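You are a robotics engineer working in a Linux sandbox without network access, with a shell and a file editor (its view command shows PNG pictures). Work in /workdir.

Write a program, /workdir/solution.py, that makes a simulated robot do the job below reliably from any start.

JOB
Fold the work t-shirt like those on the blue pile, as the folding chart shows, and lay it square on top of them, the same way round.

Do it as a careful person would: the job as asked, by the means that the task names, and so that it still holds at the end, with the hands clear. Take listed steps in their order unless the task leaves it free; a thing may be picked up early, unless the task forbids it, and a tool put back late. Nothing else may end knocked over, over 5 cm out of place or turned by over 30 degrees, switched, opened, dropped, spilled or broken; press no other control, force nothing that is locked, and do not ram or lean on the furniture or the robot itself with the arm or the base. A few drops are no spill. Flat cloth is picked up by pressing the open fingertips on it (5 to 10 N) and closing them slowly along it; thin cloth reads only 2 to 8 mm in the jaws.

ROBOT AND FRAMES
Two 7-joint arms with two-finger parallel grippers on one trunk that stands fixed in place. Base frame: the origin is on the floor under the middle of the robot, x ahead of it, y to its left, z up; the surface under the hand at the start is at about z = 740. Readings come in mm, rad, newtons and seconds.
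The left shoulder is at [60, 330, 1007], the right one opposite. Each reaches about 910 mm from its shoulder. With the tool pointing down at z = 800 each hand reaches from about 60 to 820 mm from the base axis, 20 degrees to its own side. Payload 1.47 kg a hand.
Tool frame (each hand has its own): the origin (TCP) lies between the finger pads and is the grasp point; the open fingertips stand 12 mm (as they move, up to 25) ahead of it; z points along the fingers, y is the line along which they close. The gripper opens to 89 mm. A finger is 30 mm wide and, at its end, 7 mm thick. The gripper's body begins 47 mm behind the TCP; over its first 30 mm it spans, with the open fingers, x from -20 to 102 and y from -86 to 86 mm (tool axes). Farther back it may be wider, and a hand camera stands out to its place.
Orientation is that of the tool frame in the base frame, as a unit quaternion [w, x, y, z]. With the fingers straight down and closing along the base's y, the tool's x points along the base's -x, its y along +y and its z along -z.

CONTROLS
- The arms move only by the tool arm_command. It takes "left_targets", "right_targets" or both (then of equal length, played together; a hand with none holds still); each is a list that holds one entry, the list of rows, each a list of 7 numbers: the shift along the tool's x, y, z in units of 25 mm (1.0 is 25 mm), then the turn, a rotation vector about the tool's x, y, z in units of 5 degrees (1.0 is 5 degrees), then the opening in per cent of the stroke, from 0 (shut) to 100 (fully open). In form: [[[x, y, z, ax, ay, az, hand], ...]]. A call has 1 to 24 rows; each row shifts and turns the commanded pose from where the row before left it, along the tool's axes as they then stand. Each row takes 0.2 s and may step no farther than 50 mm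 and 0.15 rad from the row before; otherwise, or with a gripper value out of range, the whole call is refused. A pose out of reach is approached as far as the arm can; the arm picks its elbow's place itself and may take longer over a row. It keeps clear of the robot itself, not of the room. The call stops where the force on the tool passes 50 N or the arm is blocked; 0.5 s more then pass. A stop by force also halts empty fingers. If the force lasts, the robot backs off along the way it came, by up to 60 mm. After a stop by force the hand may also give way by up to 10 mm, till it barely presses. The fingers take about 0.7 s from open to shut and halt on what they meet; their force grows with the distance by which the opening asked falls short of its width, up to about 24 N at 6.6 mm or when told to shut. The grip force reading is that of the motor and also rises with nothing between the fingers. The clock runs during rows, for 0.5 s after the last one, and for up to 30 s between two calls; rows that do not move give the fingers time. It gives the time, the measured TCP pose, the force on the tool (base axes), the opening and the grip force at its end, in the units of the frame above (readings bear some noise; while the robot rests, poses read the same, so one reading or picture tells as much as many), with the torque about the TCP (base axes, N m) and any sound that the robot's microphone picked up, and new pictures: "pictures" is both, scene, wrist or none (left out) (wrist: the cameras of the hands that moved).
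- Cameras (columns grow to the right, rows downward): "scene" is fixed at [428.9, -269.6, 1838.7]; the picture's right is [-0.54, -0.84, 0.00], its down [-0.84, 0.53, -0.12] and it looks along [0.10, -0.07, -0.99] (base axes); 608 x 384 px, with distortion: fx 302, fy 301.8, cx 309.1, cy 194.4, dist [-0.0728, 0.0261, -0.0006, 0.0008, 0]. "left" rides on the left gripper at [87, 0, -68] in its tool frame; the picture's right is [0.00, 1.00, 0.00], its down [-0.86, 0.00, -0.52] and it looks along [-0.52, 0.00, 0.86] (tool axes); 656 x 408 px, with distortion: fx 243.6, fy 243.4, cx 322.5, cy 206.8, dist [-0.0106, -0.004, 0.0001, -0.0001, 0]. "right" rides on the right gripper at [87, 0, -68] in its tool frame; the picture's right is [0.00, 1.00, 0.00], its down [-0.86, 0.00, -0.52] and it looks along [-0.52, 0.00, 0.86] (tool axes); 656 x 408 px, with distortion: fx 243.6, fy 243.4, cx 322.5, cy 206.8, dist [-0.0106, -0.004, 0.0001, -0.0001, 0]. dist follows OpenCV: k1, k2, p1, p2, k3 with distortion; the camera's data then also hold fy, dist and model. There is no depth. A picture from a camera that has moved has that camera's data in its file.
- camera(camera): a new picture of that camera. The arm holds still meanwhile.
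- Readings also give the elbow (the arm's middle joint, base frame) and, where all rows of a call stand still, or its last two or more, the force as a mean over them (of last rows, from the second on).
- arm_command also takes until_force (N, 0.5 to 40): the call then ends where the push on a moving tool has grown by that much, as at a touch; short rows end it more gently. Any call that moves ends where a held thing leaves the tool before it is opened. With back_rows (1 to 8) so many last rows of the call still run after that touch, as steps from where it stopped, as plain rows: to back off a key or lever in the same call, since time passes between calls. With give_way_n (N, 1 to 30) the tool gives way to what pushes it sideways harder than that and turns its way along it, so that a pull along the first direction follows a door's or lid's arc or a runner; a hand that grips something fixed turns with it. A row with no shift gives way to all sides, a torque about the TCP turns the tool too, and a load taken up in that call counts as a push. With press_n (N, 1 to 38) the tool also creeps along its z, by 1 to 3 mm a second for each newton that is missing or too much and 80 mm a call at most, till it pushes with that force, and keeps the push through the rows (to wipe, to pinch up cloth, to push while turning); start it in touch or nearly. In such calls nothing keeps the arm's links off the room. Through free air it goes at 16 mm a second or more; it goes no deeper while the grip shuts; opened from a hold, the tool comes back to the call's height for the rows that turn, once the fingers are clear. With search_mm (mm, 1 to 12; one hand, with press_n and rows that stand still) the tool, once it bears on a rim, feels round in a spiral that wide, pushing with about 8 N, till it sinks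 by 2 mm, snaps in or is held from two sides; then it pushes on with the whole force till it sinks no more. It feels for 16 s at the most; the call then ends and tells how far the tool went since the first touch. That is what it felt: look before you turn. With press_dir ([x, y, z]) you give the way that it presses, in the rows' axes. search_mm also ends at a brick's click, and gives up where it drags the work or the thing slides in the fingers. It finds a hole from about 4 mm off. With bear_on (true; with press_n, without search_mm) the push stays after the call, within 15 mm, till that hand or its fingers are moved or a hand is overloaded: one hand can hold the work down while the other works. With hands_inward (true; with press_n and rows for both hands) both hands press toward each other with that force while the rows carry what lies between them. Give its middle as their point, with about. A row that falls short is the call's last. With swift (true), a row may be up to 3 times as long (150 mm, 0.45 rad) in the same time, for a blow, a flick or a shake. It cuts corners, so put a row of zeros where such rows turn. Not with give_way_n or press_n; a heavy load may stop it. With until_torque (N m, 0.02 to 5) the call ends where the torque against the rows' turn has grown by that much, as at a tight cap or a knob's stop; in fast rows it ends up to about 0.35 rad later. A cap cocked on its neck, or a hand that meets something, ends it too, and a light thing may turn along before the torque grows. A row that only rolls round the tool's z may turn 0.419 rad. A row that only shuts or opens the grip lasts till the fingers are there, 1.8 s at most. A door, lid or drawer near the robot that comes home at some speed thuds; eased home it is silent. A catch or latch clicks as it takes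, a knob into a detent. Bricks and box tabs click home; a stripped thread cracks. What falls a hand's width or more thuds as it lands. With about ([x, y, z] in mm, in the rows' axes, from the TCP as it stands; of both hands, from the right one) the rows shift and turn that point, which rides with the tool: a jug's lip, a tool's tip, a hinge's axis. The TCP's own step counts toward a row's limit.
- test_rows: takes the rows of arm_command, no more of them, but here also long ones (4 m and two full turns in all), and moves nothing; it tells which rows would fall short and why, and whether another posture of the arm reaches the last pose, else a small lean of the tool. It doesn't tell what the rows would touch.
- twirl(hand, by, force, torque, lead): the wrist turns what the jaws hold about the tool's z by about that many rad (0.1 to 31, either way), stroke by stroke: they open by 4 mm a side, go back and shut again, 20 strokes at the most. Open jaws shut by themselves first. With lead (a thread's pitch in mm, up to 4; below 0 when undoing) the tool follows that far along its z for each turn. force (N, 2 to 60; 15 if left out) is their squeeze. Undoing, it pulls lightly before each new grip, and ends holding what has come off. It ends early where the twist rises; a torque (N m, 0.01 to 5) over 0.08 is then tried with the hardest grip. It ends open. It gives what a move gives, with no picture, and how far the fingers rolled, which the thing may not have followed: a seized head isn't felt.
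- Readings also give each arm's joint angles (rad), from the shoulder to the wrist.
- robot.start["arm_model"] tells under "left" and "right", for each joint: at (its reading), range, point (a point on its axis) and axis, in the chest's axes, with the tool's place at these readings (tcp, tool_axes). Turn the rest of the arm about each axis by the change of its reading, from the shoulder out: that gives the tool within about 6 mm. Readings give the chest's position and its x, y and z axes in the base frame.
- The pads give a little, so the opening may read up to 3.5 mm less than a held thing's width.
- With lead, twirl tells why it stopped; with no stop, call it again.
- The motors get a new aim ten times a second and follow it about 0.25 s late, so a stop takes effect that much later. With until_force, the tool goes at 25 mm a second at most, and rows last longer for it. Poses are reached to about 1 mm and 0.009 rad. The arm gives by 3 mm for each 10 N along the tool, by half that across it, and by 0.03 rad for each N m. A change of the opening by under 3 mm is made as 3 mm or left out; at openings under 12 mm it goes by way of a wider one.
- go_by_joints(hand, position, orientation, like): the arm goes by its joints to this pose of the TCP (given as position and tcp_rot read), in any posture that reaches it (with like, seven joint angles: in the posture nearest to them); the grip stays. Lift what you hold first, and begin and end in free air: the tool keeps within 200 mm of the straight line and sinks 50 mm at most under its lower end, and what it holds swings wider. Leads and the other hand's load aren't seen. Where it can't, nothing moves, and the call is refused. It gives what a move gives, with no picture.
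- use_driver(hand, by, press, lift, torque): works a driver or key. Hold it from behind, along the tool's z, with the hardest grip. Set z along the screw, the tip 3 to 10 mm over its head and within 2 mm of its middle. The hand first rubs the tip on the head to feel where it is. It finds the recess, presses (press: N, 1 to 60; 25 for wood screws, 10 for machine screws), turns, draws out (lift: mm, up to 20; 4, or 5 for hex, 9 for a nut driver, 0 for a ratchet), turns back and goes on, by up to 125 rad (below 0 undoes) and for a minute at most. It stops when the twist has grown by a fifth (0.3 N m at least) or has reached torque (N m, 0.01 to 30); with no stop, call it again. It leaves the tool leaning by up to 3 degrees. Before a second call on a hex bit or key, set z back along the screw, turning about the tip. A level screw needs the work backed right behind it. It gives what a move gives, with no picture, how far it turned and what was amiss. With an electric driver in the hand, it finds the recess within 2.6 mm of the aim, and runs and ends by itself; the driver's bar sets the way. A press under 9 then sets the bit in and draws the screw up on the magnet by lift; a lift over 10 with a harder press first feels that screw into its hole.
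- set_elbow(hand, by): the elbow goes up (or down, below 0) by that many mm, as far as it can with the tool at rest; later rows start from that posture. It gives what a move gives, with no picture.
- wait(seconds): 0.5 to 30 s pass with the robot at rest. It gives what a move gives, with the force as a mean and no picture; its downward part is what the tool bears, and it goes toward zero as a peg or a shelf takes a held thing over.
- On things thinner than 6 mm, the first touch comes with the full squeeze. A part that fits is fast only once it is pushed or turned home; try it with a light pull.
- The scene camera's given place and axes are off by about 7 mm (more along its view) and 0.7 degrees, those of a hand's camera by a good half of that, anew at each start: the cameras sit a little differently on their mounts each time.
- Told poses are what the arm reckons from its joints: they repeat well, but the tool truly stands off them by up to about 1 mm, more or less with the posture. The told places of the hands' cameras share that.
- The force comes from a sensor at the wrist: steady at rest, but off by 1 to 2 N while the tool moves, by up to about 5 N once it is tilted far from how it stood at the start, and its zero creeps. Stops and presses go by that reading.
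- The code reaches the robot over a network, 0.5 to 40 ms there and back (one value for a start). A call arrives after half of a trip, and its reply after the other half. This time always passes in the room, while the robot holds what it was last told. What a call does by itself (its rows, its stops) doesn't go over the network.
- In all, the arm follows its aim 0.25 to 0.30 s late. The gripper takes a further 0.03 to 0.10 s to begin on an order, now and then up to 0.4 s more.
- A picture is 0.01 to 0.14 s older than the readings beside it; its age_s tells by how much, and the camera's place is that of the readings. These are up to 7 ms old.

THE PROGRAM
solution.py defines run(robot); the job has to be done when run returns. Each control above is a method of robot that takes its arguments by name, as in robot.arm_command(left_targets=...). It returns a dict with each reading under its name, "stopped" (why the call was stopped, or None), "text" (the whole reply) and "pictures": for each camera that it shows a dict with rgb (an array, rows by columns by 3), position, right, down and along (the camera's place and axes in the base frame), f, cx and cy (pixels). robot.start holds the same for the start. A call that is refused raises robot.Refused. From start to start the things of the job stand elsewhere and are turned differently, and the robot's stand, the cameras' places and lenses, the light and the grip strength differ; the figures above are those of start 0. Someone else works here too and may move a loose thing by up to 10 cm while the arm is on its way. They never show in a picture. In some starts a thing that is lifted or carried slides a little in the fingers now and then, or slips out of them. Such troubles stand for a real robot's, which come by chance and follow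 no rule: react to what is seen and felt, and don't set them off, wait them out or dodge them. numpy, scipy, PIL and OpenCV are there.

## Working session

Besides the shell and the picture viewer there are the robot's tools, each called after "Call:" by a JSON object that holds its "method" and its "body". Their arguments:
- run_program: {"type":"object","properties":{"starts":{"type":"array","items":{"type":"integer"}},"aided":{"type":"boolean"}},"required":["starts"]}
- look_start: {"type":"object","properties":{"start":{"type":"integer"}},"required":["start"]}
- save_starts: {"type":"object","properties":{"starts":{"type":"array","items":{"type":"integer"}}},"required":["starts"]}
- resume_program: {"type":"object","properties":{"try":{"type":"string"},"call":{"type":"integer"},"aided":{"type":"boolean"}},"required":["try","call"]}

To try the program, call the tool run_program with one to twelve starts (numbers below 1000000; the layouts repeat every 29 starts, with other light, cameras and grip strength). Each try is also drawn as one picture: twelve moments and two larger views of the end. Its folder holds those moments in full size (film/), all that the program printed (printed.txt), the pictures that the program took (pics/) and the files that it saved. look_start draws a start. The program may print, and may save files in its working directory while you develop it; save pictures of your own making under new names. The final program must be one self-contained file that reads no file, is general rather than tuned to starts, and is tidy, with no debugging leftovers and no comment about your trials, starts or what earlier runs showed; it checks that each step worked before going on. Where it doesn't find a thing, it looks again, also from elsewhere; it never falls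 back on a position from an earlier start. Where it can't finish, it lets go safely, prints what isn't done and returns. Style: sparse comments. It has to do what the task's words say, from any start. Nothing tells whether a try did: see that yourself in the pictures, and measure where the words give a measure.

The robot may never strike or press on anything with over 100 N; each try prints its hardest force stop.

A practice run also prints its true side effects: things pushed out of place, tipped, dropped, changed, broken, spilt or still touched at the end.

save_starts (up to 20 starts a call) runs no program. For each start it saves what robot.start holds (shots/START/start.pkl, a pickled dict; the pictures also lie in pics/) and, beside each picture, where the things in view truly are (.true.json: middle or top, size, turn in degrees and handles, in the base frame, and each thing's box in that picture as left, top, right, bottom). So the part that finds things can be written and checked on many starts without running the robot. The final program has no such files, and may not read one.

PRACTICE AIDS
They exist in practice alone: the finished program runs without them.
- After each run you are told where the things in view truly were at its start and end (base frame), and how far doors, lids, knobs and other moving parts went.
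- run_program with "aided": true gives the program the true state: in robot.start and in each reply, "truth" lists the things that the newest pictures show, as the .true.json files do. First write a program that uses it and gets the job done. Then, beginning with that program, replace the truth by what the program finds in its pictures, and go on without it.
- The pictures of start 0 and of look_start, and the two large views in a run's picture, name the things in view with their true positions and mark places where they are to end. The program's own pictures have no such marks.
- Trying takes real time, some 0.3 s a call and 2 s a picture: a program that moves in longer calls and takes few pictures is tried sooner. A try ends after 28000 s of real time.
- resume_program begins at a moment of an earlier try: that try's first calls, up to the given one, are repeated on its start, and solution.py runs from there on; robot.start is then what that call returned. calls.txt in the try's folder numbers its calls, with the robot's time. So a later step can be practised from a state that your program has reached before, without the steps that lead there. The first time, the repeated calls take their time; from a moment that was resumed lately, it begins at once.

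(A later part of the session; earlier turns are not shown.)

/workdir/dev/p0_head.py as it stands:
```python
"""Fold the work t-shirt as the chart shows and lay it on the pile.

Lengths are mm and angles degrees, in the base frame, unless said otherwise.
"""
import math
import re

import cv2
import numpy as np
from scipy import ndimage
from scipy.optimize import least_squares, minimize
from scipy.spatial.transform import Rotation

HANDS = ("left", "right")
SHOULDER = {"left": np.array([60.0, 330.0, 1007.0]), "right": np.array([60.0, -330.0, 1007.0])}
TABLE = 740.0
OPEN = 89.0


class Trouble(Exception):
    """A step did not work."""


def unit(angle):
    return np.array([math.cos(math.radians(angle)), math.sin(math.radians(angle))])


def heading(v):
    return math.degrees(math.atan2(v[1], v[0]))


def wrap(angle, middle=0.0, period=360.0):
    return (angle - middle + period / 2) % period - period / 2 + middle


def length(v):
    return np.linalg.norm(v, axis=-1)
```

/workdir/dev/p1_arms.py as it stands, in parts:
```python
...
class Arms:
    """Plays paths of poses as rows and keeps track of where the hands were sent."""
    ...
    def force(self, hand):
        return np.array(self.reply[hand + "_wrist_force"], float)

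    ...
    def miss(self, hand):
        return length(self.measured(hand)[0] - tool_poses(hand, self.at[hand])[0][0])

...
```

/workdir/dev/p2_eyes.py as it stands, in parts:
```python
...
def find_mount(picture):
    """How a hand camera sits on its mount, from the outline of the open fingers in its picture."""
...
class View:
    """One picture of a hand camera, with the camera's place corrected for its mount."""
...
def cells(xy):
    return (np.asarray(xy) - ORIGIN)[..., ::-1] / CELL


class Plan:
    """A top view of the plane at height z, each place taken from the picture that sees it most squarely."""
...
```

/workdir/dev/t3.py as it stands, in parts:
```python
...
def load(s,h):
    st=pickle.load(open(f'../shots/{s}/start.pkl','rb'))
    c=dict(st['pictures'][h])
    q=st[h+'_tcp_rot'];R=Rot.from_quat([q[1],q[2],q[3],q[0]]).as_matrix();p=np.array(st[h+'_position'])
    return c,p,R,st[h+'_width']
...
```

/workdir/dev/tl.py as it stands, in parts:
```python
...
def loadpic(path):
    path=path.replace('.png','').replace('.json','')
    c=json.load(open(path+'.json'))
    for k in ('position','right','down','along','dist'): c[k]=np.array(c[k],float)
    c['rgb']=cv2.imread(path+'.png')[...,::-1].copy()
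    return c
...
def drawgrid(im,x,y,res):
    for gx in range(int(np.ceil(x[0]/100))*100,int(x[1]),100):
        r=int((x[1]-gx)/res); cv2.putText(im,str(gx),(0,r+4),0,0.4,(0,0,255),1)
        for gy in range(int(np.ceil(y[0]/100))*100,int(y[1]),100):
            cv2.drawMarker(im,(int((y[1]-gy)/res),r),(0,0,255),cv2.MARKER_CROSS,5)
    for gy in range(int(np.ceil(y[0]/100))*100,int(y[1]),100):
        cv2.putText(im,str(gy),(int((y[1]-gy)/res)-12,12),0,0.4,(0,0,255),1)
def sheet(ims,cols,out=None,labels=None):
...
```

Call:
{"method": "run_program", "body": {"starts": [0,3,4,5,10,14,19,24,27,7,16,22], "aided": true}}

```text
start 0: the program ran to its end; ended at 14 s after 5 calls; force stops 0; side effects: none; picture: runs/013_start0/film.png
truly, at the start (base frame, mm): work t-shirt middle [579.0, -48.0, 751.0], its own corners (two of the hem, then the upper outer ends) [[728.0, -12.0, 766.0], [469.0, 47.0, 790.0], [733.0, -321.0, 741.0], [420.0, 236.0, 741.0]], the middle of its top edge [742.0, 61.0, 742.0], 47% lying open; folded work t-shirt middle [526.0, -617.0, 789.0], turned -86.0 degrees; folded work t-shirt middle [541.0, -610.0, 769.0], turned -85.0 degrees; folded work t-shirt middle [535.0, -609.0, 749.0], turned -88.0 degrees
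truly, at the end (base frame, mm): work t-shirt middle [579.0, -48.0, 751.0], its own corners (two of the hem, then the upper outer ends) [[728.0, -12.0, 766.0], [469.0, 47.0, 790.0], [733.0, -321.0, 741.0], [420.0, 236.0, 741.0]], the middle of its top edge [742.0, 61.0, 742.0], 47% lying open
  ! t=1.5 left joints allow a turn about the tool's z of: [0.349, -5.585]
  ! t=1.5 right joints allow a turn about the tool's z of: [6.109, -0.524]
up       t=2 real=0 l w=88.8 g=0 Fz=0.2 miss=0.7 | r w=88.8 g=0 Fz=0.0 miss=0.3 [[728, -12, 766], [469, 47, 790], [733, -321, 741], [420, 236, 741]] [742, 61, 742] 796.0 0.47
r        t=5 real=3 l w=88.8 g=0 Fz=0.1 miss=0.4 | r w=88.8 g=0 Fz=-0.1 miss=0.4 [[728, -12, 766], [469, 47, 790], [733, -321, 741], [420, 236, 741]] [742, 61, 742] 796.0 0.47
[-0.202, 0.0, -0.143, 1.354, 0.002, 1.787, -1.911]
l        t=11 real=8 l w=88.8 g=0 Fz=-0.2 miss=0.7 | r w=88.8 g=0 Fz=-0.2 miss=0.3 [[728, -12, 766], [469, 47, 790], [733, -321, 741], [420, 236, 741]] [742, 61, 742] 796.0 0.47
[0.314, 0.075, -0.154, 1.265, 0.012, 1.799, 1.737]
  ! t=11.4 left joints allow a turn about the tool's z of: [4.712, -1.222]
  ! t=11.4 right joints allow a turn about the tool's z of: [4.887, -1.047]
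pic      t=11 real=11 l w=88.8 g=0 Fz=-0.1 miss=1.2 | r w=88.8 g=0 Fz=-0.1 miss=0.3 [[728, -12, 766], [469, 47, 790], [733, -321, 741], [420, 236, 741]] [742, 61, 742] 796.0 0.47
  ! t=13.9 left joints allow a turn about the tool's z of: [4.189, -1.92]
  ! t=13.9 right joints allow a turn about the tool's z of: [4.189, -1.92]
pic      t=14 real=14 l w=88.8 g=0 Fz=-0.1 miss=1.0 | r w=88.8 g=0 Fz=0.1 miss=2.2 [[728, -12, 766], [469, 47, 790], [733, -321, 741], [420, 236, 741]] [742, 61, 742] 796.0 0.47
[0.239, 0.279, 0.204, 1.025, -0.065, 1.756, -1.154] [0.0, 0.164, -0.375, 1.164, 0.059, 1.827, 1.213]

start 3: the program ran to its end; ended at 14 s after 5 calls; force stops 0; side effects: none; picture: runs/013_start3/film.png
truly, at the start (base frame, mm): work t-shirt middle [570.0, -8.0, 751.0], its own corners (two of the hem, then the upper outer ends) [[717.0, 35.0, 766.0], [455.0, 81.0, 790.0], [738.0, -273.0, 741.0], [397.0, 267.0, 741.0]], the middle of its top edge [728.0, 109.0, 742.0], 47% lying open
truly, at the end (base frame, mm): work t-shirt middle [570.0, -8.0, 751.0], its own corners (two of the hem, then the upper outer ends) [[717.0, 35.0, 766.0], [455.0, 81.0, 790.0], [738.0, -273.0, 741.0], [397.0, 267.0, 741.0]], the middle of its top edge [728.0, 109.0, 742.0], 47% lying open
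  ! t=1.2 left joints allow a turn about the tool's z of: [0.349, -5.934]
  ! t=1.2 right joints allow a turn about the tool's z of: [5.76, -1.396]
up       t=1 real=0 l w=88.8 g=0 Fz=0.0 miss=1.0 | r w=88.8 g=0 Fz=-0.2 miss=0.4 [[717, 35, 766], [455, 81, 790], [738, -273, 741], [397, 267, 741]] [728, 109, 742] 796.0 0.47
r        t=4 real=2 l w=88.8 g=0 Fz=-0.2 miss=0.5 | r w=88.8 g=0 Fz=-0.4 miss=0.8 [[717, 35, 766], [455, 81, 790], [738, -273, 741], [397, 267, 741]] [728, 109, 742] 796.0 0.47
[-0.183, 0.002, -0.161, 1.351, -0.002, 1.791, -1.913]
l        t=10 real=5 l w=88.8 g=0 Fz=0.3 miss=0.5 | r w=88.8 g=0 Fz=0.0 miss=0.5 [[717, 35, 766], [455, 81, 790], [738, -273, 741], [397, 267, 741]] [728, 109, 742] 796.0 0.47
[0.342, 0.079, -0.183, 1.26, 0.012, 1.803, 1.737]
  ! t=10.5 left joints allow a turn about the tool's z of: [4.712, -1.222]
  ! t=10.5 right joints allow a turn about the tool's z of: [4.887, -1.047]
pic      t=10 real=8 l w=88.8 g=0 Fz=0.5 miss=0.2 | r w=88.8 g=0 Fz=0.1 miss=1.3 [[717, 35, 766], [455, 81, 790], [738, -273, 741], [397, 267, 741]] [728, 109, 742] 796.0 0.47
  ! t=13.7 left joints allow a turn about the tool's z of: [4.189, -1.92]
  ! t=13.7 right joints allow a turn about the tool's z of: [4.189, -1.92]
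pic      t=14 real=11 l w=88.8 g=0 Fz=0.1 miss=1.5 | r w=88.8 g=0 Fz=0.0 miss=1.4 [[717, 35, 766], [455, 81, 790], [738, -273, 741], [397, 267, 741]] [728, 109, 742] 796.0 0.47
[0.25, 0.284, 0.185, 1.009, -0.054, 1.765, -1.157] [0.021, 0.166, -0.403, 1.164, 0.068, 1.826, 1.206]

start 4: the program ran to its end; ended at 13 s after 5 calls; force stops 0; side effects: none; picture: runs/013_start4/film.png
truly, at the start (base frame, mm): work t-shirt middle [469.0, 15.0, 751.0], its own corners (two of the hem, then the upper outer ends) [[619.0, 46.0, 766.0], [362.0, 113.0, 790.0], [615.0, -263.0, 741.0], [319.0, 303.0, 741.0]], the middle of its top edge [636.0, 118.0, 742.0], 47% lying open
truly, at the end (base frame, mm): work t-shirt middle [469.0, 15.0, 751.0], its own corners (two of the hem, then the upper outer ends) [[619.0, 46.0, 766.0], [362.0, 113.0, 790.0], [615.0, -263.0, 741.0], [319.0, 303.0, 741.0]], the middle of its top edge [636.0, 118.0, 742.0], 47% lying open
  ! t=1.4 left joints allow a turn about the tool's z of: [1.047, -5.76]
  ! t=1.4 right joints allow a turn about the tool's z of: [5.934, -1.396]
up       t=1 real=0 l w=88.7 g=0 Fz=0.4 miss=0.5 | r w=88.7 g=0 Fz=-0.1 miss=0.5 [[619, 46, 766], [362, 113, 790], [615, -263, 741], [319, 303, 741]] [636, 118, 742] 796.0 0.47
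r        t=4 real=2 l w=88.7 g=0 Fz=-0.1 miss=0.2 | r w=88.7 g=0 Fz=0.1 miss=0.4 [[619, 46, 766], [362, 113, 790], [615, -263, 741], [319, 303, 741]] [636, 118, 742] 796.0 0.47
[-0.185, -0.002, -0.159, 1.358, 0.0, 1.785, -1.915]
l        t=10 real=5 l w=88.7 g=0 Fz=0.1 miss=0.8 | r w=88.7 g=0 Fz=0.1 miss=0.5 [[619, 46, 766], [362, 113, 790], [615, -263, 741], [319, 303, 741]] [636, 118, 742] 796.0 0.47
[0.309, 0.079, -0.148, 1.262, 0.01, 1.801, 1.737]
  ! t=10.6 left joints allow a turn about the tool's z of: [4.712, -1.222]
  ! t=10.6 right joints allow a turn about the tool's z of: [4.887, -1.047]
pic      t=11 real=8 l w=88.7 g=0 Fz=-0.2 miss=1.1 | r w=88.7 g=0 Fz=0.0 miss=0.5 [[619, 46, 766], [362, 113, 790], [615, -263, 741], [319, 303, 741]] [636, 118, 742] 796.0 0.47
  ! t=13.1 left joints allow a turn about the tool's z of: [4.189, -1.92]
  ! t=13.1 right joints allow a turn about the tool's z of: [4.363, -1.92]
pic      t=13 real=11 l w=88.7 g=0 Fz=0.0 miss=1.2 | r w=88.7 g=0 Fz=-0.1 miss=0.7 [[619, 46, 766], [362, 113, 790], [615, -263, 741], [319, 303, 741]] [636, 118, 742] 796.0 0.47
[0.25, 0.293, 0.185, 1.0, -0.054, 1.77, -1.157] [-0.005, 0.162, -0.372, 1.168, 0.063, 1.827, 1.213]

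start 5: the program ran to its end; ended at 14 s after 5 calls; force stops 0; side effects: none; picture: runs/013_start5/film.png
truly, at the start (base frame, mm): work t-shirt middle [570.0, 93.0, 751.0], its own corners (two of the hem, then the upper outer ends) [[722.0, 76.0, 766.0], [497.0, 218.0, 790.0], [624.0, -217.0, 741.0], [515.0, 413.0, 741.0]], the middle of its top edge [760.0, 140.0, 742.0], 47% lying open; folded work t-shirt middle [526.0, -477.0, 789.0], turned -86.0 degrees
truly, at the end (base frame, mm): work t-shirt middle [570.0, 93.0, 751.0], its own corners (two of the hem, then the upper outer ends) [[722.0, 76.0, 766.0], [497.0, 218.0, 790.0], [624.0, -217.0, 741.0], [515.0, 413.0, 741.0]], the middle of its top edge [760.0, 140.0, 742.0], 47% lying open
  ! t=1.4 left joints allow a turn about the tool's z of: [0.524, -6.109]
  ! t=1.4 right joints allow a turn about the tool's z of: [5.585, -0.349]
up       t=1 real=0 l w=88.8 g=0 Fz=-0.8 miss=0.4 | r w=88.8 g=0 Fz=-0.6 miss=0.4 [[722, 76, 766], [497, 218, 790], [624, -217, 741], [515, 413, 741]] [760, 140, 742] 796.0 0.47
r        t=4 real=2 l w=88.8 g=0 Fz=-0.1 miss=0.5 | r w=88.8 g=0 Fz=0.1 miss=1.2 [[722, 76, 766], [497, 218, 790], [624, -217, 741], [515, 413, 741]] [760, 140, 742] 796.0 0.47
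[0.117, 0.003, -0.461, 1.351, 0.003, 1.791, -1.911]
l        t=10 real=5 l w=88.8 g=0 Fz=0.0 miss=0.5 | r w=88.8 g=0 Fz=0.0 miss=1.2 [[722, 76, 766], [497, 218, 790], [624, -217, 741], [515, 413, 741]] [760, 140, 742] 796.0 0.47
[0.251, 0.079, -0.084, 1.262, 0.003, 1.803, 1.737]
  ! t=11.3 left joints allow a turn about the tool's z of: [4.712, -1.222]
  ! t=11.3 right joints allow a turn about the tool's z of: [4.887, -1.047]
pic      t=11 real=8 l w=88.8 g=0 Fz=0.0 miss=0.1 | r w=88.8 g=0 Fz=-0.2 miss=1.4 [[722, 76, 766], [497, 218, 790], [624, -217, 741], [515, 413, 741]] [760, 140, 742] 796.0 0.47
  ! t=13.8 left joints allow a turn about the tool's z of: [4.189, -1.745]
  ! t=13.8 right joints allow a turn about the tool's z of: [4.363, -1.92]
pic      t=14 real=12 l w=88.8 g=0 Fz=0.1 miss=1.0 | r w=88.8 g=0 Fz=0.2 miss=1.8 [[722, 76, 766], [497, 218, 790], [624, -217, 741], [515, 413, 741]] [760, 140, 742] 796.0 0.47
[0.461, 0.281, -0.11, 1.018, 0.028, 1.763, -1.21] [-0.056, 0.159, -0.312, 1.168, 0.054, 1.827, 1.225]

start 10: the program ran to its end; ended at 13 s after 5 calls; force stops 0; side effects: none; picture: runs/013_start10/film.png
truly, at the start (base frame, mm): work t-shirt middle [418.0, 57.0, 751.0], its own corners (two of the hem, then the upper outer ends) [[569.0, 84.0, 766.0], [313.0, 158.0, 790.0], [557.0, -224.0, 741.0], [275.0, 349.0, 741.0]], the middle of its top edge [587.0, 157.0, 742.0], 47% lying open; folded work t-shirt middle [414.0, -558.0, 789.0], turned -92.0 degrees; folded work t-shirt middle [431.0, -559.0, 769.0], turned -90.0 degrees; folding chart middle [761.0, -555.0, 875.0], turned -92.0 degrees; folded work t-shirt middle [425.0, -556.0, 749.0], turned -93.0 degrees
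truly, at the end (base frame, mm): work t-shirt middle [418.0, 57.0, 751.0], its own corners (two of the hem, then the upper outer ends) [[569.0, 84.0, 766.0], [313.0, 158.0, 790.0], [557.0, -224.0, 741.0], [275.0, 349.0, 741.0]], the middle of its top edge [587.0, 157.0, 742.0], 47% lying open
  ! t=1.4 left joints allow a turn about the tool's z of: [0.349, -5.76]
  ! t=1.4 right joints allow a turn about the tool's z of: [5.934, -0.698]
up       t=1 real=0 l w=88.8 g=0 Fz=0.0 miss=0.6 | r w=88.8 g=0 Fz=-0.2 miss=0.8 [[569, 84, 766], [313, 158, 790], [557, -224, 741], [275, 349, 741]] [587, 157, 742] 796.0 0.47
r        t=4 real=2 l w=88.8 g=0 Fz=0.2 miss=0.6 | r w=88.8 g=0 Fz=-0.3 miss=0.3 [[569, 84, 766], [313, 158, 790], [557, -224, 741], [275, 349, 741]] [587, 157, 742] 796.0 0.47
[-0.49, -0.003, 0.147, 1.358, 0.002, 1.784, -1.918]
l        t=10 real=6 l w=88.8 g=0 Fz=-0.1 miss=0.3 | r w=88.8 g=0 Fz=0.0 miss=0.3 [[569, 84, 766], [313, 158, 790], [557, -224, 741], [275, 349, 741]] [587, 157, 742] 796.0 0.47
[0.354, 0.084, -0.197, 1.253, 0.014, 1.808, 1.73]
  ! t=10.4 left joints allow a turn about the tool's z of: [4.712, -1.222]
  ! t=10.4 right joints allow a turn about the tool's z of: [4.887, -1.047]
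pic      t=10 real=10 l w=88.8 g=0 Fz=0.2 miss=0.4 | r w=88.8 g=0 Fz=-0.1 miss=0.3 [[569, 84, 766], [313, 158, 790], [557, -224, 741], [275, 349, 741]] [587, 157, 742] 796.0 0.47
  ! t=12.9 left joints allow a turn about the tool's z of: [4.189, -1.92]
  ! t=12.9 right joints allow a turn about the tool's z of: [4.189, -2.094]
pic      t=13 real=13 l w=88.8 g=0 Fz=0.2 miss=1.8 | r w=88.8 g=0 Fz=-0.2 miss=0.5 [[569, 84, 766], [313, 158, 790], [557, -224, 741], [275, 349, 741]] [587, 157, 742] 796.0 0.47
[0.042, 0.305, 0.48, 1.012, -0.148, 1.768, -1.108] [0.038, 0.152, -0.421, 1.183, 0.07, 1.819, 1.215]

start 14: the program ran to its end; ended at 13 s after 5 calls; force stops 0; side effects: none; picture: runs/013_start14/film.png
truly, at the start (base frame, mm): work t-shirt middle [481.0, -60.0, 751.0], its own corners (two of the hem, then the upper outer ends) [[632.0, -34.0, 766.0], [377.0, 40.0, 790.0], [618.0, -342.0, 741.0], [339.0, 232.0, 741.0]], the middle of its top edge [651.0, 38.0, 742.0], 47% lying open; folded work t-shirt middle [542.0, -546.0, 789.0], turned -97.0 degrees; folded work t-shirt middle [558.0, -554.0, 769.0], turned -96.0 degrees; folded work t-shirt middle [552.0, -549.0, 749.0], turned -98.0 degrees
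truly, at the end (base frame, mm): work t-shirt middle [481.0, -60.0, 751.0], its own corners (two of the hem, then the upper outer ends) [[632.0, -34.0, 766.0], [377.0, 40.0, 790.0], [618.0, -342.0, 741.0], [339.0, 232.0, 741.0]], the middle of its top edge [651.0, 38.0, 742.0], 47% lying open
  ! t=1.5 left joints allow a turn about the tool's z of: [0.349, -5.585]
  ! t=1.5 right joints allow a turn about the tool's z of: [5.934, -1.222]
up       t=2 real=1 l w=88.8 g=0 Fz=0.3 miss=0.9 | r w=88.8 g=0 Fz=0.1 miss=0.8 [[632, -34, 766], [377, 40, 790], [618, -342, 741], [339, 232, 741]] [651, 38, 742] 796.0 0.47
r        t=5 real=3 l w=88.8 g=0 Fz=0.0 miss=0.4 | r w=88.8 g=0 Fz=0.1 miss=0.2 [[632, -34, 766], [377, 40, 790], [618, -342, 741], [339, 232, 741]] [651, 38, 742] 796.0 0.47
[-0.195, 0.0, -0.15, 1.354, 0.002, 1.787, -1.918]
l        t=10 real=6 l w=88.8 g=0 Fz=0.0 miss=0.3 | r w=88.8 g=0 Fz=-0.2 miss=0.1 [[632, -34, 766], [377, 40, 790], [618, -342, 741], [339, 232, 741]] [651, 38, 742] 796.0 0.47
[0.283, 0.077, -0.12, 1.264, 0.01, 1.799, 1.735]
  ! t=11.1 left joints allow a turn about the tool's z of: [4.712, -1.222]
  ! t=11.1 right joints allow a turn about the tool's z of: [4.887, -1.047]
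pic      t=11 real=10 l w=88.8 g=0 Fz=0.1 miss=0.3 | r w=88.8 g=0 Fz=-0.3 miss=0.0 [[632, -34, 766], [377, 40, 790], [618, -342, 741], [339, 232, 741]] [651, 38, 742] 796.0 0.47
  ! t=13.5 left joints allow a turn about the tool's z of: [4.189, -1.745]
  ! t=13.5 right joints allow a turn about the tool's z of: [4.189, -1.92]
pic      t=14 real=13 l w=88.8 g=0 Fz=0.0 miss=0.6 | r w=88.8 g=0 Fz=-0.7 miss=1.3 [[632, -34, 766], [377, 40, 790], [618, -342, 741], [339, 232, 741]] [651, 38, 742] 796.0 0.47
[0.244, 0.286, 0.192, 1.014, -0.058, 1.759, -1.155] [-0.028, 0.164, -0.344, 1.159, 0.054, 1.833, 1.216]

start 19: the program ran to its end; ended at 13 s after 5 calls; force stops 0; side effects: none; picture: runs/013_start19/film.png
truly, at the start (base frame, mm): work t-shirt middle [530.0, -23.0, 751.0], its own corners (two of the hem, then the upper outer ends) [[678.0, 18.0, 766.0], [416.0, 68.0, 790.0], [694.0, -290.0, 741.0], [361.0, 255.0, 741.0]], the middle of its top edge [689.0, 92.0, 742.0], 47% lying open; folded work t-shirt middle [528.0, -596.0, 789.0], turned -90.0 degrees; folded work t-shirt middle [544.0, -595.0, 769.0], turned -89.0 degrees; folded work t-shirt middle [539.0, -593.0, 749.0], turned -92.0 degrees
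truly, at the end (base frame, mm): work t-shirt middle [530.0, -23.0, 751.0], its own corners (two of the hem, then the upper outer ends) [[678.0, 18.0, 766.0], [416.0, 68.0, 790.0], [694.0, -290.0, 741.0], [361.0, 255.0, 741.0]], the middle of its top edge [689.0, 92.0, 742.0], 47% lying open
  ! t=1.4 left joints allow a turn about the tool's z of: [0.524, -5.76]
  ! t=1.4 right joints allow a turn about the tool's z of: [5.934, -0.698]
up       t=1 real=1 l w=88.8 g=0 Fz=-0.1 miss=0.9 | r w=88.8 g=0 Fz=0.0 miss=0.4 [[678, 18, 766], [416, 68, 790], [694, -290, 741], [361, 255, 741]] [689, 92, 742] 796.0 0.47
r        t=4 real=2 l w=88.8 g=0 Fz=0.1 miss=0.9 | r w=88.8 g=0 Fz=0.1 miss=0.5 [[678, 18, 766], [416, 68, 790], [694, -290, 741], [361, 255, 741]] [689, 92, 742] 796.0 0.47
[-0.466, 0.0, 0.124, 1.353, 0.0, 1.791, -1.913]
l        t=9 real=6 l w=88.8 g=0 Fz=0.0 miss=1.0 | r w=88.8 g=0 Fz=-0.2 miss=0.5 [[678, 18, 766], [416, 68, 790], [694, -290, 741], [361, 255, 741]] [689, 92, 742] 796.0 0.47
[0.312, 0.079, -0.154, 1.258, 0.012, 1.803, 1.733]
  ! t=10.2 left joints allow a turn about the tool's z of: [4.712, -1.222]
  ! t=10.2 right joints allow a turn about the tool's z of: [4.887, -1.047]
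pic      t=10 real=10 l w=88.8 g=0 Fz=-0.2 miss=1.0 | r w=88.8 g=0 Fz=-0.2 miss=0.4 [[678, 18, 766], [416, 68, 790], [694, -290, 741], [361, 255, 741]] [689, 92, 742] 796.0 0.47
  ! t=12.7 left joints allow a turn about the tool's z of: [4.189, -1.745]
  ! t=12.7 right joints allow a turn about the tool's z of: [4.189, -1.92]
pic      t=13 real=13 l w=88.8 g=0 Fz=-0.1 miss=1.0 | r w=88.8 g=0 Fz=0.1 miss=0.6 [[678, 18, 766], [416, 68, 790], [694, -290, 741], [361, 255, 741]] [689, 92, 742] 796.0 0.47
[0.056, 0.297, 0.457, 1.023, -0.141, 1.758, -1.11] [0.003, 0.154, -0.377, 1.175, 0.058, 1.822, 1.215]

start 24: the program ran to its end; ended at 17 s after 5 calls; force stops 0; side effects: none; picture: runs/013_start24/film.png
truly, at the start (base frame, mm): work t-shirt middle [474.0, -70.0, 751.0], its own corners (two of the hem, then the upper outer ends) [[626.0, -52.0, 766.0], [375.0, 36.0, 790.0], [598.0, -359.0, 741.0], [347.0, 229.0, 741.0]], the middle of its top edge [649.0, 20.0, 742.0], 47% lying open; folded work t-shirt middle [453.0, -651.0, 789.0], turned -96.0 degrees; folded work t-shirt middle [470.0, -658.0, 769.0], turned -95.0 degrees; folded work t-shirt middle [464.0, -655.0, 749.0], turned -97.0 degrees
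truly, at the end (base frame, mm): work t-shirt middle [474.0, -70.0, 751.0], its own corners (two of the hem, then the upper outer ends) [[626.0, -52.0, 766.0], [375.0, 36.0, 790.0], [598.0, -359.0, 741.0], [347.0, 229.0, 741.0]], the middle of its top edge [649.0, 20.0, 742.0], 47% lying open
  ! t=1.4 left joints allow a turn about the tool's z of: [0.524, -5.585]
  ! t=1.4 right joints allow a turn about the tool's z of: [1.047, -6.109]
up       t=1 real=0 l w=88.8 g=0 Fz=-1.0 miss=0.8 | r w=88.8 g=0 Fz=-0.1 miss=1.2 [[626, -52, 766], [375, 36, 790], [598, -359, 741], [347, 229, 741]] [649, 20, 742] 796.0 0.47
r        t=7 real=4 l w=88.8 g=0 Fz=-0.3 miss=0.8 | r w=88.8 g=0 Fz=0.2 miss=0.3 [[626, -52, 766], [375, 36, 790], [598, -359, 741], [347, 229, 741]] [649, 20, 742] 796.0 0.47
[-0.562, -0.005, 0.216, 1.363, 0.002, 1.782, -1.913]
l        t=13 real=7 l w=88.8 g=0 Fz=-0.2 miss=0.4 | r w=88.8 g=0 Fz=0.2 miss=0.2 [[626, -52, 766], [375, 36, 790], [598, -359, 741], [347, 229, 741]] [649, 20, 742] 796.0 0.47
[0.302, 0.08, -0.14, 1.26, 0.009, 1.803, 1.737]
  ! t=13.6 left joints allow a turn about the tool's z of: [4.712, -1.222]
  ! t=13.6 right joints allow a turn about the tool's z of: [4.887, -1.047]
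pic      t=14 real=10 l w=88.8 g=0 Fz=-0.2 miss=0.3 | r w=88.8 g=0 Fz=0.2 miss=0.2 [[626, -52, 766], [375, 36, 790], [598, -359, 741], [347, 229, 741]] [649, 20, 742] 796.0 0.47
  ! t=16.8 left joints allow a turn about the tool's z of: [4.189, -1.745]
  ! t=16.8 right joints allow a turn about the tool's z of: [4.189, -2.094]
pic      t=17 real=13 l w=88.8 g=0 Fz=-0.2 miss=0.7 | r w=88.8 g=0 Fz=0.0 miss=1.4 [[626, -52, 766], [375, 36, 790], [598, -359, 741], [347, 229, 741]] [649, 20, 742] 796.0 0.47
[0.005, 0.318, 0.541, 1.0, -0.175, 1.775, -1.094] [-0.01, 0.161, -0.365, 1.166, 0.063, 1.829, 1.216]

start 27: the program ran to its end; ended at 16 s after 5 calls; force stops 0; side effects: none; picture: runs/013_start27/film.png
truly, at the start (base frame, mm): work t-shirt middle [527.0, -84.0, 751.0], its own corners (two of the hem, then the upper outer ends) [[677.0, -54.0, 766.0], [420.0, 14.0, 790.0], [672.0, -362.0, 741.0], [377.0, 205.0, 741.0]], the middle of its top edge [694.0, 19.0, 742.0], 47% lying open; folded work t-shirt middle [474.0, -619.0, 789.0], turned -94.0 degrees; folded work t-shirt middle [491.0, -623.0, 769.0], turned -93.0 degrees; folded work t-shirt middle [484.0, -621.0, 749.0], turned -95.0 degrees
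truly, at the end (base frame, mm): work t-shirt middle [527.0, -84.0, 751.0], its own corners (two of the hem, then the upper outer ends) [[677.0, -54.0, 766.0], [420.0, 14.0, 790.0], [672.0, -362.0, 741.0], [377.0, 205.0, 741.0]], the middle of its top edge [694.0, 19.0, 742.0], 47% lying open
  ! t=1.2 left joints allow a turn about the tool's z of: [0.524, -5.411]
  ! t=1.2 right joints allow a turn about the tool's z of: [1.047, -5.934]
up       t=1 real=0 l w=88.9 g=0 Fz=0.1 miss=0.6 | r w=88.9 g=0 Fz=-0.3 miss=0.9 [[677, -54, 766], [420, 14, 790], [672, -362, 741], [377, 205, 741]] [694, 19, 742] 796.0 0.47
r        t=7 real=3 l w=88.9 g=0 Fz=0.0 miss=0.5 | r w=88.9 g=0 Fz=-0.4 miss=0.4 [[677, -54, 766], [420, 14, 790], [672, -362, 741], [377, 205, 741]] [694, 19, 742] 796.0 0.47
[-0.588, -0.003, 0.243, 1.358, 0.0, 1.784, -1.915]
l        t=13 real=6 l w=88.9 g=0 Fz=-0.2 miss=0.6 | r w=88.9 g=0 Fz=-0.3 miss=0.3 [[677, -54, 766], [420, 14, 790], [672, -362, 741], [377, 205, 741]] [694, 19, 742] 796.0 0.47
[0.349, 0.08, -0.194, 1.26, 0.017, 1.803, 1.731]
  ! t=13.3 left joints allow a turn about the tool's z of: [4.712, -1.222]
  ! t=13.3 right joints allow a turn about the tool's z of: [4.887, -1.047]
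pic      t=13 real=9 l w=88.9 g=0 Fz=0.1 miss=0.9 | r w=88.9 g=0 Fz=-0.2 miss=0.8 [[677, -54, 766], [420, 14, 790], [672, -362, 741], [377, 205, 741]] [694, 19, 742] 796.0 0.47
  ! t=15.9 left joints allow a turn about the tool's z of: [4.189, -1.92]
  ! t=15.9 right joints allow a turn about the tool's z of: [4.189, -2.094]
pic      t=16 real=12 l w=88.9 g=0 Fz=-0.1 miss=1.0 | r w=88.9 g=0 Fz=0.0 miss=2.4 [[677, -54, 766], [420, 14, 790], [672, -362, 741], [377, 205, 741]] [694, 19, 742] 796.0 0.47
[-0.01, 0.314, 0.567, 1.011, -0.185, 1.777, -1.091] [0.031, 0.166, -0.414, 1.161, 0.07, 1.829, 1.21]

start 7: the program ran to its end; ended at 13 s after 5 calls; force stops 0; side effects: none; picture: runs/013_start7/film.png
truly, at the start (base frame, mm): work t-shirt middle [440.0, 14.0, 751.0], its own corners (two of the hem, then the upper outer ends) [[594.0, 18.0, 766.0], [352.0, 128.0, 790.0], [537.0, -285.0, 741.0], [342.0, 323.0, 741.0]], the middle of its top edge [623.0, 87.0, 742.0], 47% lying open; folded work t-shirt middle [469.0, -556.0, 789.0], turned -85.0 degrees; folded work t-shirt middle [484.0, -548.0, 769.0], turned -84.0 degrees; folded work t-shirt middle [478.0, -546.0, 749.0], turned -87.0 degrees
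truly, at the end (base frame, mm): work t-shirt middle [440.0, 14.0, 751.0], its own corners (two of the hem, then the upper outer ends) [[594.0, 18.0, 766.0], [352.0, 128.0, 790.0], [537.0, -285.0, 741.0], [342.0, 323.0, 741.0]], the middle of its top edge [623.0, 87.0, 742.0], 47% lying open
  ! t=1.4 left joints allow a turn about the tool's z of: [0.349, -5.76]
  ! t=1.4 right joints allow a turn about the tool's z of: [5.934, -1.396]
up       t=1 real=0 l w=88.9 g=0 Fz=-0.1 miss=0.6 | r w=88.9 g=0 Fz=0.2 miss=0.2 [[594, 18, 766], [352, 128, 790], [537, -285, 741], [342, 323, 741]] [623, 87, 742] 796.0 0.47
r        t=4 real=2 l w=88.9 g=0 Fz=0.0 miss=0.5 | r w=88.9 g=0 Fz=0.0 miss=0.5 [[594, 18, 766], [352, 128, 790], [537, -285, 741], [342, 323, 741]] [623, 87, 742] 796.0 0.47
[-0.171, 0.0, -0.171, 1.351, 0.0, 1.789, -1.915]
l        t=10 real=5 l w=88.9 g=0 Fz=-0.2 miss=0.6 | r w=88.9 g=0 Fz=-0.1 miss=0.3 [[594, 18, 766], [352, 128, 790], [537, -285, 741], [342, 323, 741]] [623, 87, 742] 796.0 0.47
[0.361, 0.08, -0.206, 1.26, 0.017, 1.803, 1.73]
  ! t=10.6 left joints allow a turn about the tool's z of: [4.712, -1.222]
  ! t=10.6 right joints allow a turn about the tool's z of: [4.887, -1.047]
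pic      t=11 real=9 l w=88.9 g=0 Fz=0.2 miss=0.9 | r w=88.9 g=0 Fz=-0.1 miss=0.7 [[594, 18, 766], [352, 128, 790], [537, -285, 741], [342, 323, 741]] [623, 87, 742] 796.0 0.47
  ! t=13.1 left joints allow a turn about the tool's z of: [4.189, -1.92]
  ! t=13.1 right joints allow a turn about the tool's z of: [4.363, -1.92]
pic      t=13 real=13 l w=88.9 g=0 Fz=0.0 miss=0.9 | r w=88.9 g=0 Fz=0.1 miss=0.9 [[594, 18, 766], [352, 128, 790], [537, -285, 741], [342, 323, 741]] [623, 87, 742] 796.0 0.47
[0.262, 0.29, 0.173, 1.004, -0.058, 1.766, -1.155] [0.042, 0.162, -0.426, 1.168, 0.07, 1.826, 1.208]

start 16: the program ran to its end; ended at 12 s after 5 calls; force stops 0; side effects: none; picture: runs/013_start16/film.png
truly, at the start (base frame, mm): work t-shirt middle [481.0, -22.0, 751.0], its own corners (two of the hem, then the upper outer ends) [[630.0, 11.0, 766.0], [372.0, 74.0, 790.0], [631.0, -298.0, 741.0], [326.0, 263.0, 741.0]], the middle of its top edge [646.0, 84.0, 742.0], 47% lying open; folded work t-shirt middle [453.0, -574.0, 789.0], turned -99.0 degrees
truly, at the end (base frame, mm): work t-shirt middle [481.0, -22.0, 751.0], its own corners (two of the hem, then the upper outer ends) [[630.0, 11.0, 766.0], [372.0, 74.0, 790.0], [631.0, -298.0, 741.0], [326.0, 263.0, 741.0]], the middle of its top edge [646.0, 84.0, 742.0], 47% lying open
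  ! t=1.2 left joints allow a turn about the tool's z of: [0.524, -5.76]
  ! t=1.2 right joints allow a turn about the tool's z of: [5.934, -1.396]
up       t=1 real=0 l w=88.8 g=0 Fz=-0.4 miss=0.5 | r w=88.8 g=0 Fz=0.0 miss=0.7 [[630, 11, 766], [372, 74, 790], [631, -298, 741], [326, 263, 741]] [646, 84, 742] 796.0 0.47
r        t=4 real=2 l w=88.8 g=0 Fz=-0.3 miss=0.5 | r w=88.8 g=0 Fz=0.5 miss=0.4 [[630, 11, 766], [372, 74, 790], [631, -298, 741], [326, 263, 741]] [646, 84, 742] 796.0 0.47
[-0.166, 0.003, -0.18, 1.347, 0.003, 1.794, -1.911]
l        t=9 real=6 l w=88.8 g=0 Fz=-0.1 miss=0.4 | r w=88.8 g=0 Fz=0.1 miss=0.2 [[630, 11, 766], [372, 74, 790], [631, -298, 741], [326, 263, 741]] [646, 84, 742] 796.0 0.47
[0.319, 0.08, -0.157, 1.258, 0.01, 1.805, 1.731]
  ! t=10.0 left joints allow a turn about the tool's z of: [4.712, -1.222]
  ! t=10.0 right joints allow a turn about the tool's z of: [4.887, -1.047]
pic      t=10 real=9 l w=88.8 g=0 Fz=-0.2 miss=0.2 | r w=88.8 g=0 Fz=0.1 miss=0.2 [[630, 11, 766], [372, 74, 790], [631, -298, 741], [326, 263, 741]] [646, 84, 742] 796.0 0.47
  ! t=12.5 left joints allow a turn about the tool's z of: [4.189, -1.92]
  ! t=12.5 right joints allow a turn about the tool's z of: [4.363, -1.92]
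pic      t=12 real=13 l w=88.8 g=0 Fz=-0.1 miss=0.6 | r w=88.8 g=0 Fz=0.2 miss=2.3 [[630, 11, 766], [372, 74, 790], [631, -298, 741], [326, 263, 741]] [646, 84, 742] 796.0 0.47
[0.26, 0.276, 0.169, 1.03, -0.049, 1.752, -1.169] [0.005, 0.161, -0.38, 1.168, 0.059, 1.824, 1.215]

start 22: the program ran to its end; ended at 13 s after 5 calls; force stops 0; side effects: none; picture: runs/013_start22/film.png
truly, at the start (base frame, mm): work t-shirt middle [447.0, -110.0, 751.0], its own corners (two of the hem, then the upper outer ends) [[600.0, -95.0, 766.0], [351.0, -1.0, 790.0], [562.0, -402.0, 741.0], [329.0, 193.0, 741.0]], the middle of its top edge [624.0, -25.0, 742.0], 47% lying open
truly, at the end (base frame, mm): work t-shirt middle [447.0, -110.0, 751.0], its own corners (two of the hem, then the upper outer ends) [[600.0, -95.0, 766.0], [351.0, -1.0, 790.0], [562.0, -402.0, 741.0], [329.0, 193.0, 741.0]], the middle of its top edge [624.0, -25.0, 742.0], 47% lying open
  ! t=1.4 left joints allow a turn about the tool's z of: [0.524, -5.585]
  ! t=1.4 right joints allow a turn about the tool's z of: [6.109, -1.396]
up       t=1 real=0 l w=88.9 g=0 Fz=-0.7 miss=1.2 | r w=88.9 g=0 Fz=-0.3 miss=0.9 [[600, -95, 766], [351, -1, 790], [562, -402, 741], [329, 193, 741]] [624, -25, 742] 796.0 0.47
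r        t=4 real=2 l w=88.9 g=0 Fz=-0.1 miss=0.5 | r w=88.9 g=0 Fz=0.2 miss=0.6 [[600, -95, 766], [351, -1, 790], [562, -402, 741], [329, 193, 741]] [624, -25, 742] 796.0 0.47
[-0.192, -0.002, -0.154, 1.356, 0.003, 1.787, -1.915]
l        t=10 real=5 l w=88.9 g=0 Fz=-0.1 miss=0.4 | r w=88.9 g=0 Fz=0.3 miss=0.5 [[600, -95, 766], [351, -1, 790], [562, -402, 741], [329, 193, 741]] [624, -25, 742] 796.0 0.47
[0.323, 0.075, -0.166, 1.265, 0.014, 1.798, 1.733]
  ! t=10.4 left joints allow a turn about the tool's z of: [4.712, -1.222]
  ! t=10.4 right joints allow a turn about the tool's z of: [4.887, -1.047]
pic      t=10 real=8 l w=88.9 g=0 Fz=-0.1 miss=0.4 | r w=88.9 g=0 Fz=0.2 miss=0.5 [[600, -95, 766], [351, -1, 790], [562, -402, 741], [329, 193, 741]] [624, -25, 742] 796.0 0.47
  ! t=13.0 left joints allow a turn about the tool's z of: [4.189, -1.92]
  ! t=13.0 right joints allow a turn about the tool's z of: [4.189, -1.92]
pic      t=13 real=11 l w=88.9 g=0 Fz=-0.2 miss=1.1 | r w=88.9 g=0 Fz=0.3 miss=0.8 [[600, -95, 766], [351, -1, 790], [562, -402, 741], [329, 193, 741]] [624, -25, 742] 796.0 0.47
[0.244, 0.286, 0.192, 1.014, -0.061, 1.759, -1.155] [0.005, 0.173, -0.386, 1.15, 0.065, 1.836, 1.21]
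```

```bash
cd /workdir/dev; cat > dbg.py <<'E'
import pickle, time
T0 = time.time()
def log(*a):
    with open("log.txt", "a") as f:
        print(*a, file=f)

def truth(r):
    t = r.get("truth") or []
    t = t["things"] if isinstance(t, dict) else t
    return next((x for x in t if x["name"] == "work t-shirt"), None)

CALLS = [0]
def note(A, tag):
    r = A.reply
    t = truth(r)
    log("%-8s t=%.0f real=%d" % (tag, r["time_s"], time.time() - T0), " | ".join("%s w=%.1f g=%.0f Fz=%.1f miss=%.1f" % (h[0], r[h + "_width"], r[h + "_grip_force"], A.force(h)[2], A.miss(h)) for h in HANDS),
          *([np.array(t["own_corners"], int).tolist(), np.array(t["neck"], int).tolist(), t["top_z"], t["lies_open"]] if t else []))

_send = Arms.send
def send(self, path, pictures, options):
    done = _send(self, path, pictures, options)
    for line in self.reply["text"].split("\n"):
        if not line.startswith(("time_s", "left_", "right_", "chest", "truth", "left joints", "right joints")) and not (self.reply["stopped"] and "until_force" in options):
            log("  !", "t=%.1f" % self.reply["time_s"], line[:220])
    return done
Arms.send = send

E
cat > off.py <<'E'
import sys,glob,os,json,pickle,time
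import numpy as np,cv2
from tl import loadpic,sheet
for f in ('p0_head.py','p1_arms.py','p2_eyes.py','p3_find.py'):
    if os.path.exists('/workdir/dev/'+f): exec(compile(open('/workdir/dev/'+f).read(),f,'exec'))
np.set_printoptions(precision=1,suppress=True,linewidth=170)
def dirs(run): return sorted(glob.glob(f'/workdir/runs/{run}' + ('' if '_' in run else '_*')),key=lambda d:int(d.split('start')[-1]))
_m={}
def mounts(d):
    s=int(d.split('start')[-1])
    cache=f'/tmp/mount{s}.pkl'
    if os.path.exists(cache): return pickle.load(open(cache,'rb'))
    m={}
    for h in HANDS:
        for p in sorted(glob.glob(f'{d}/pics/*_{h}.png'))[:4]:
            m[h]=find_mount(loadpic(p))
            if m[h] is not None: break
    pickle.dump(m,open(cache,'wb')); return m
def groups(d): return sorted({os.path.basename(p)[:3] for p in glob.glob(d+'/pics/*.png') if 'scene' not in p})
def views(d,ns):
    m=mounts(d)
    return [View(loadpic(f'{d}/pics/{n}_{h}'),m[h]) for n in ns for h in HANDS if os.path.exists(f'{d}/pics/{n}_{h}.png')]
class Canvas:
    def __init__(s,plan,X=(130,950),Y=(-400,620),res=2.0,edge=False):
        s.X,s.Y,s.res=X,Y,res
        g=np.stack(np.meshgrid(np.arange(X[1],X[0],-res),np.arange(Y[1],Y[0],-res),indexing='ij'),-1)
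        uv=cells(g).astype(np.float32)
        rgb=plan.rgb; med=np.median(rgb[plan.cloth].max(1)) if plan.cloth.any() else 100
        s.im=np.ascontiguousarray(np.clip(255*(cv2.remap(rgb,uv,None,cv2.INTER_CUBIC).clip(0)*(150/med)/255)**0.9,0,255).astype(np.uint8)[...,::-1])
        if edge:
            m=cv2.remap(plan.cloth.astype(np.uint8),uv,None,cv2.INTER_NEAREST)
            cv2.drawContours(s.im,cv2.findContours(m,cv2.RETR_LIST,cv2.CHAIN_APPROX_NONE)[0],-1,(0,255,255),1)
        from tl import drawgrid; drawgrid(s.im,X,Y,res)
    def px(s,p): return (int(round((s.Y[1]-p[1])/s.res)),int(round((s.X[1]-p[0])/s.res)))
    def dot(s,p,c=(0,255,0),r=3): cv2.circle(s.im,s.px(p),r,c,-1)
    def line(s,P,c=(0,255,0),closed=False): cv2.polylines(s.im,[np.array([s.px(p) for p in P])],closed,c,1,cv2.LINE_AA)
E
cat > t5.py <<'E'
from off import *
ims=[];labs=[]
for d in dirs('013')[:6]:
    t0=time.time();vs=views(d,groups(d)[1:]);t1=time.time();P=Plan(vs);print(t1-t0,time.time()-t1)
    ims.append(Canvas(P,X=(100,1050),Y=(-950,720),res=2.6,edge=True).im);labs.append(d[-12:])
sheet(ims,2,'/workdir/v/a.png',labs)
E
python3 t5.py
```

```text
0.32422661781311035 0.28582024574279785
0.274029016494751 0.2935802936553955
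0.265125036239624 0.2907257080078125
0.24607300758361816 0.28400635719299316
0.2645254135131836 0.3075716495513916
0.2669970989227295 0.28388500213623047
```

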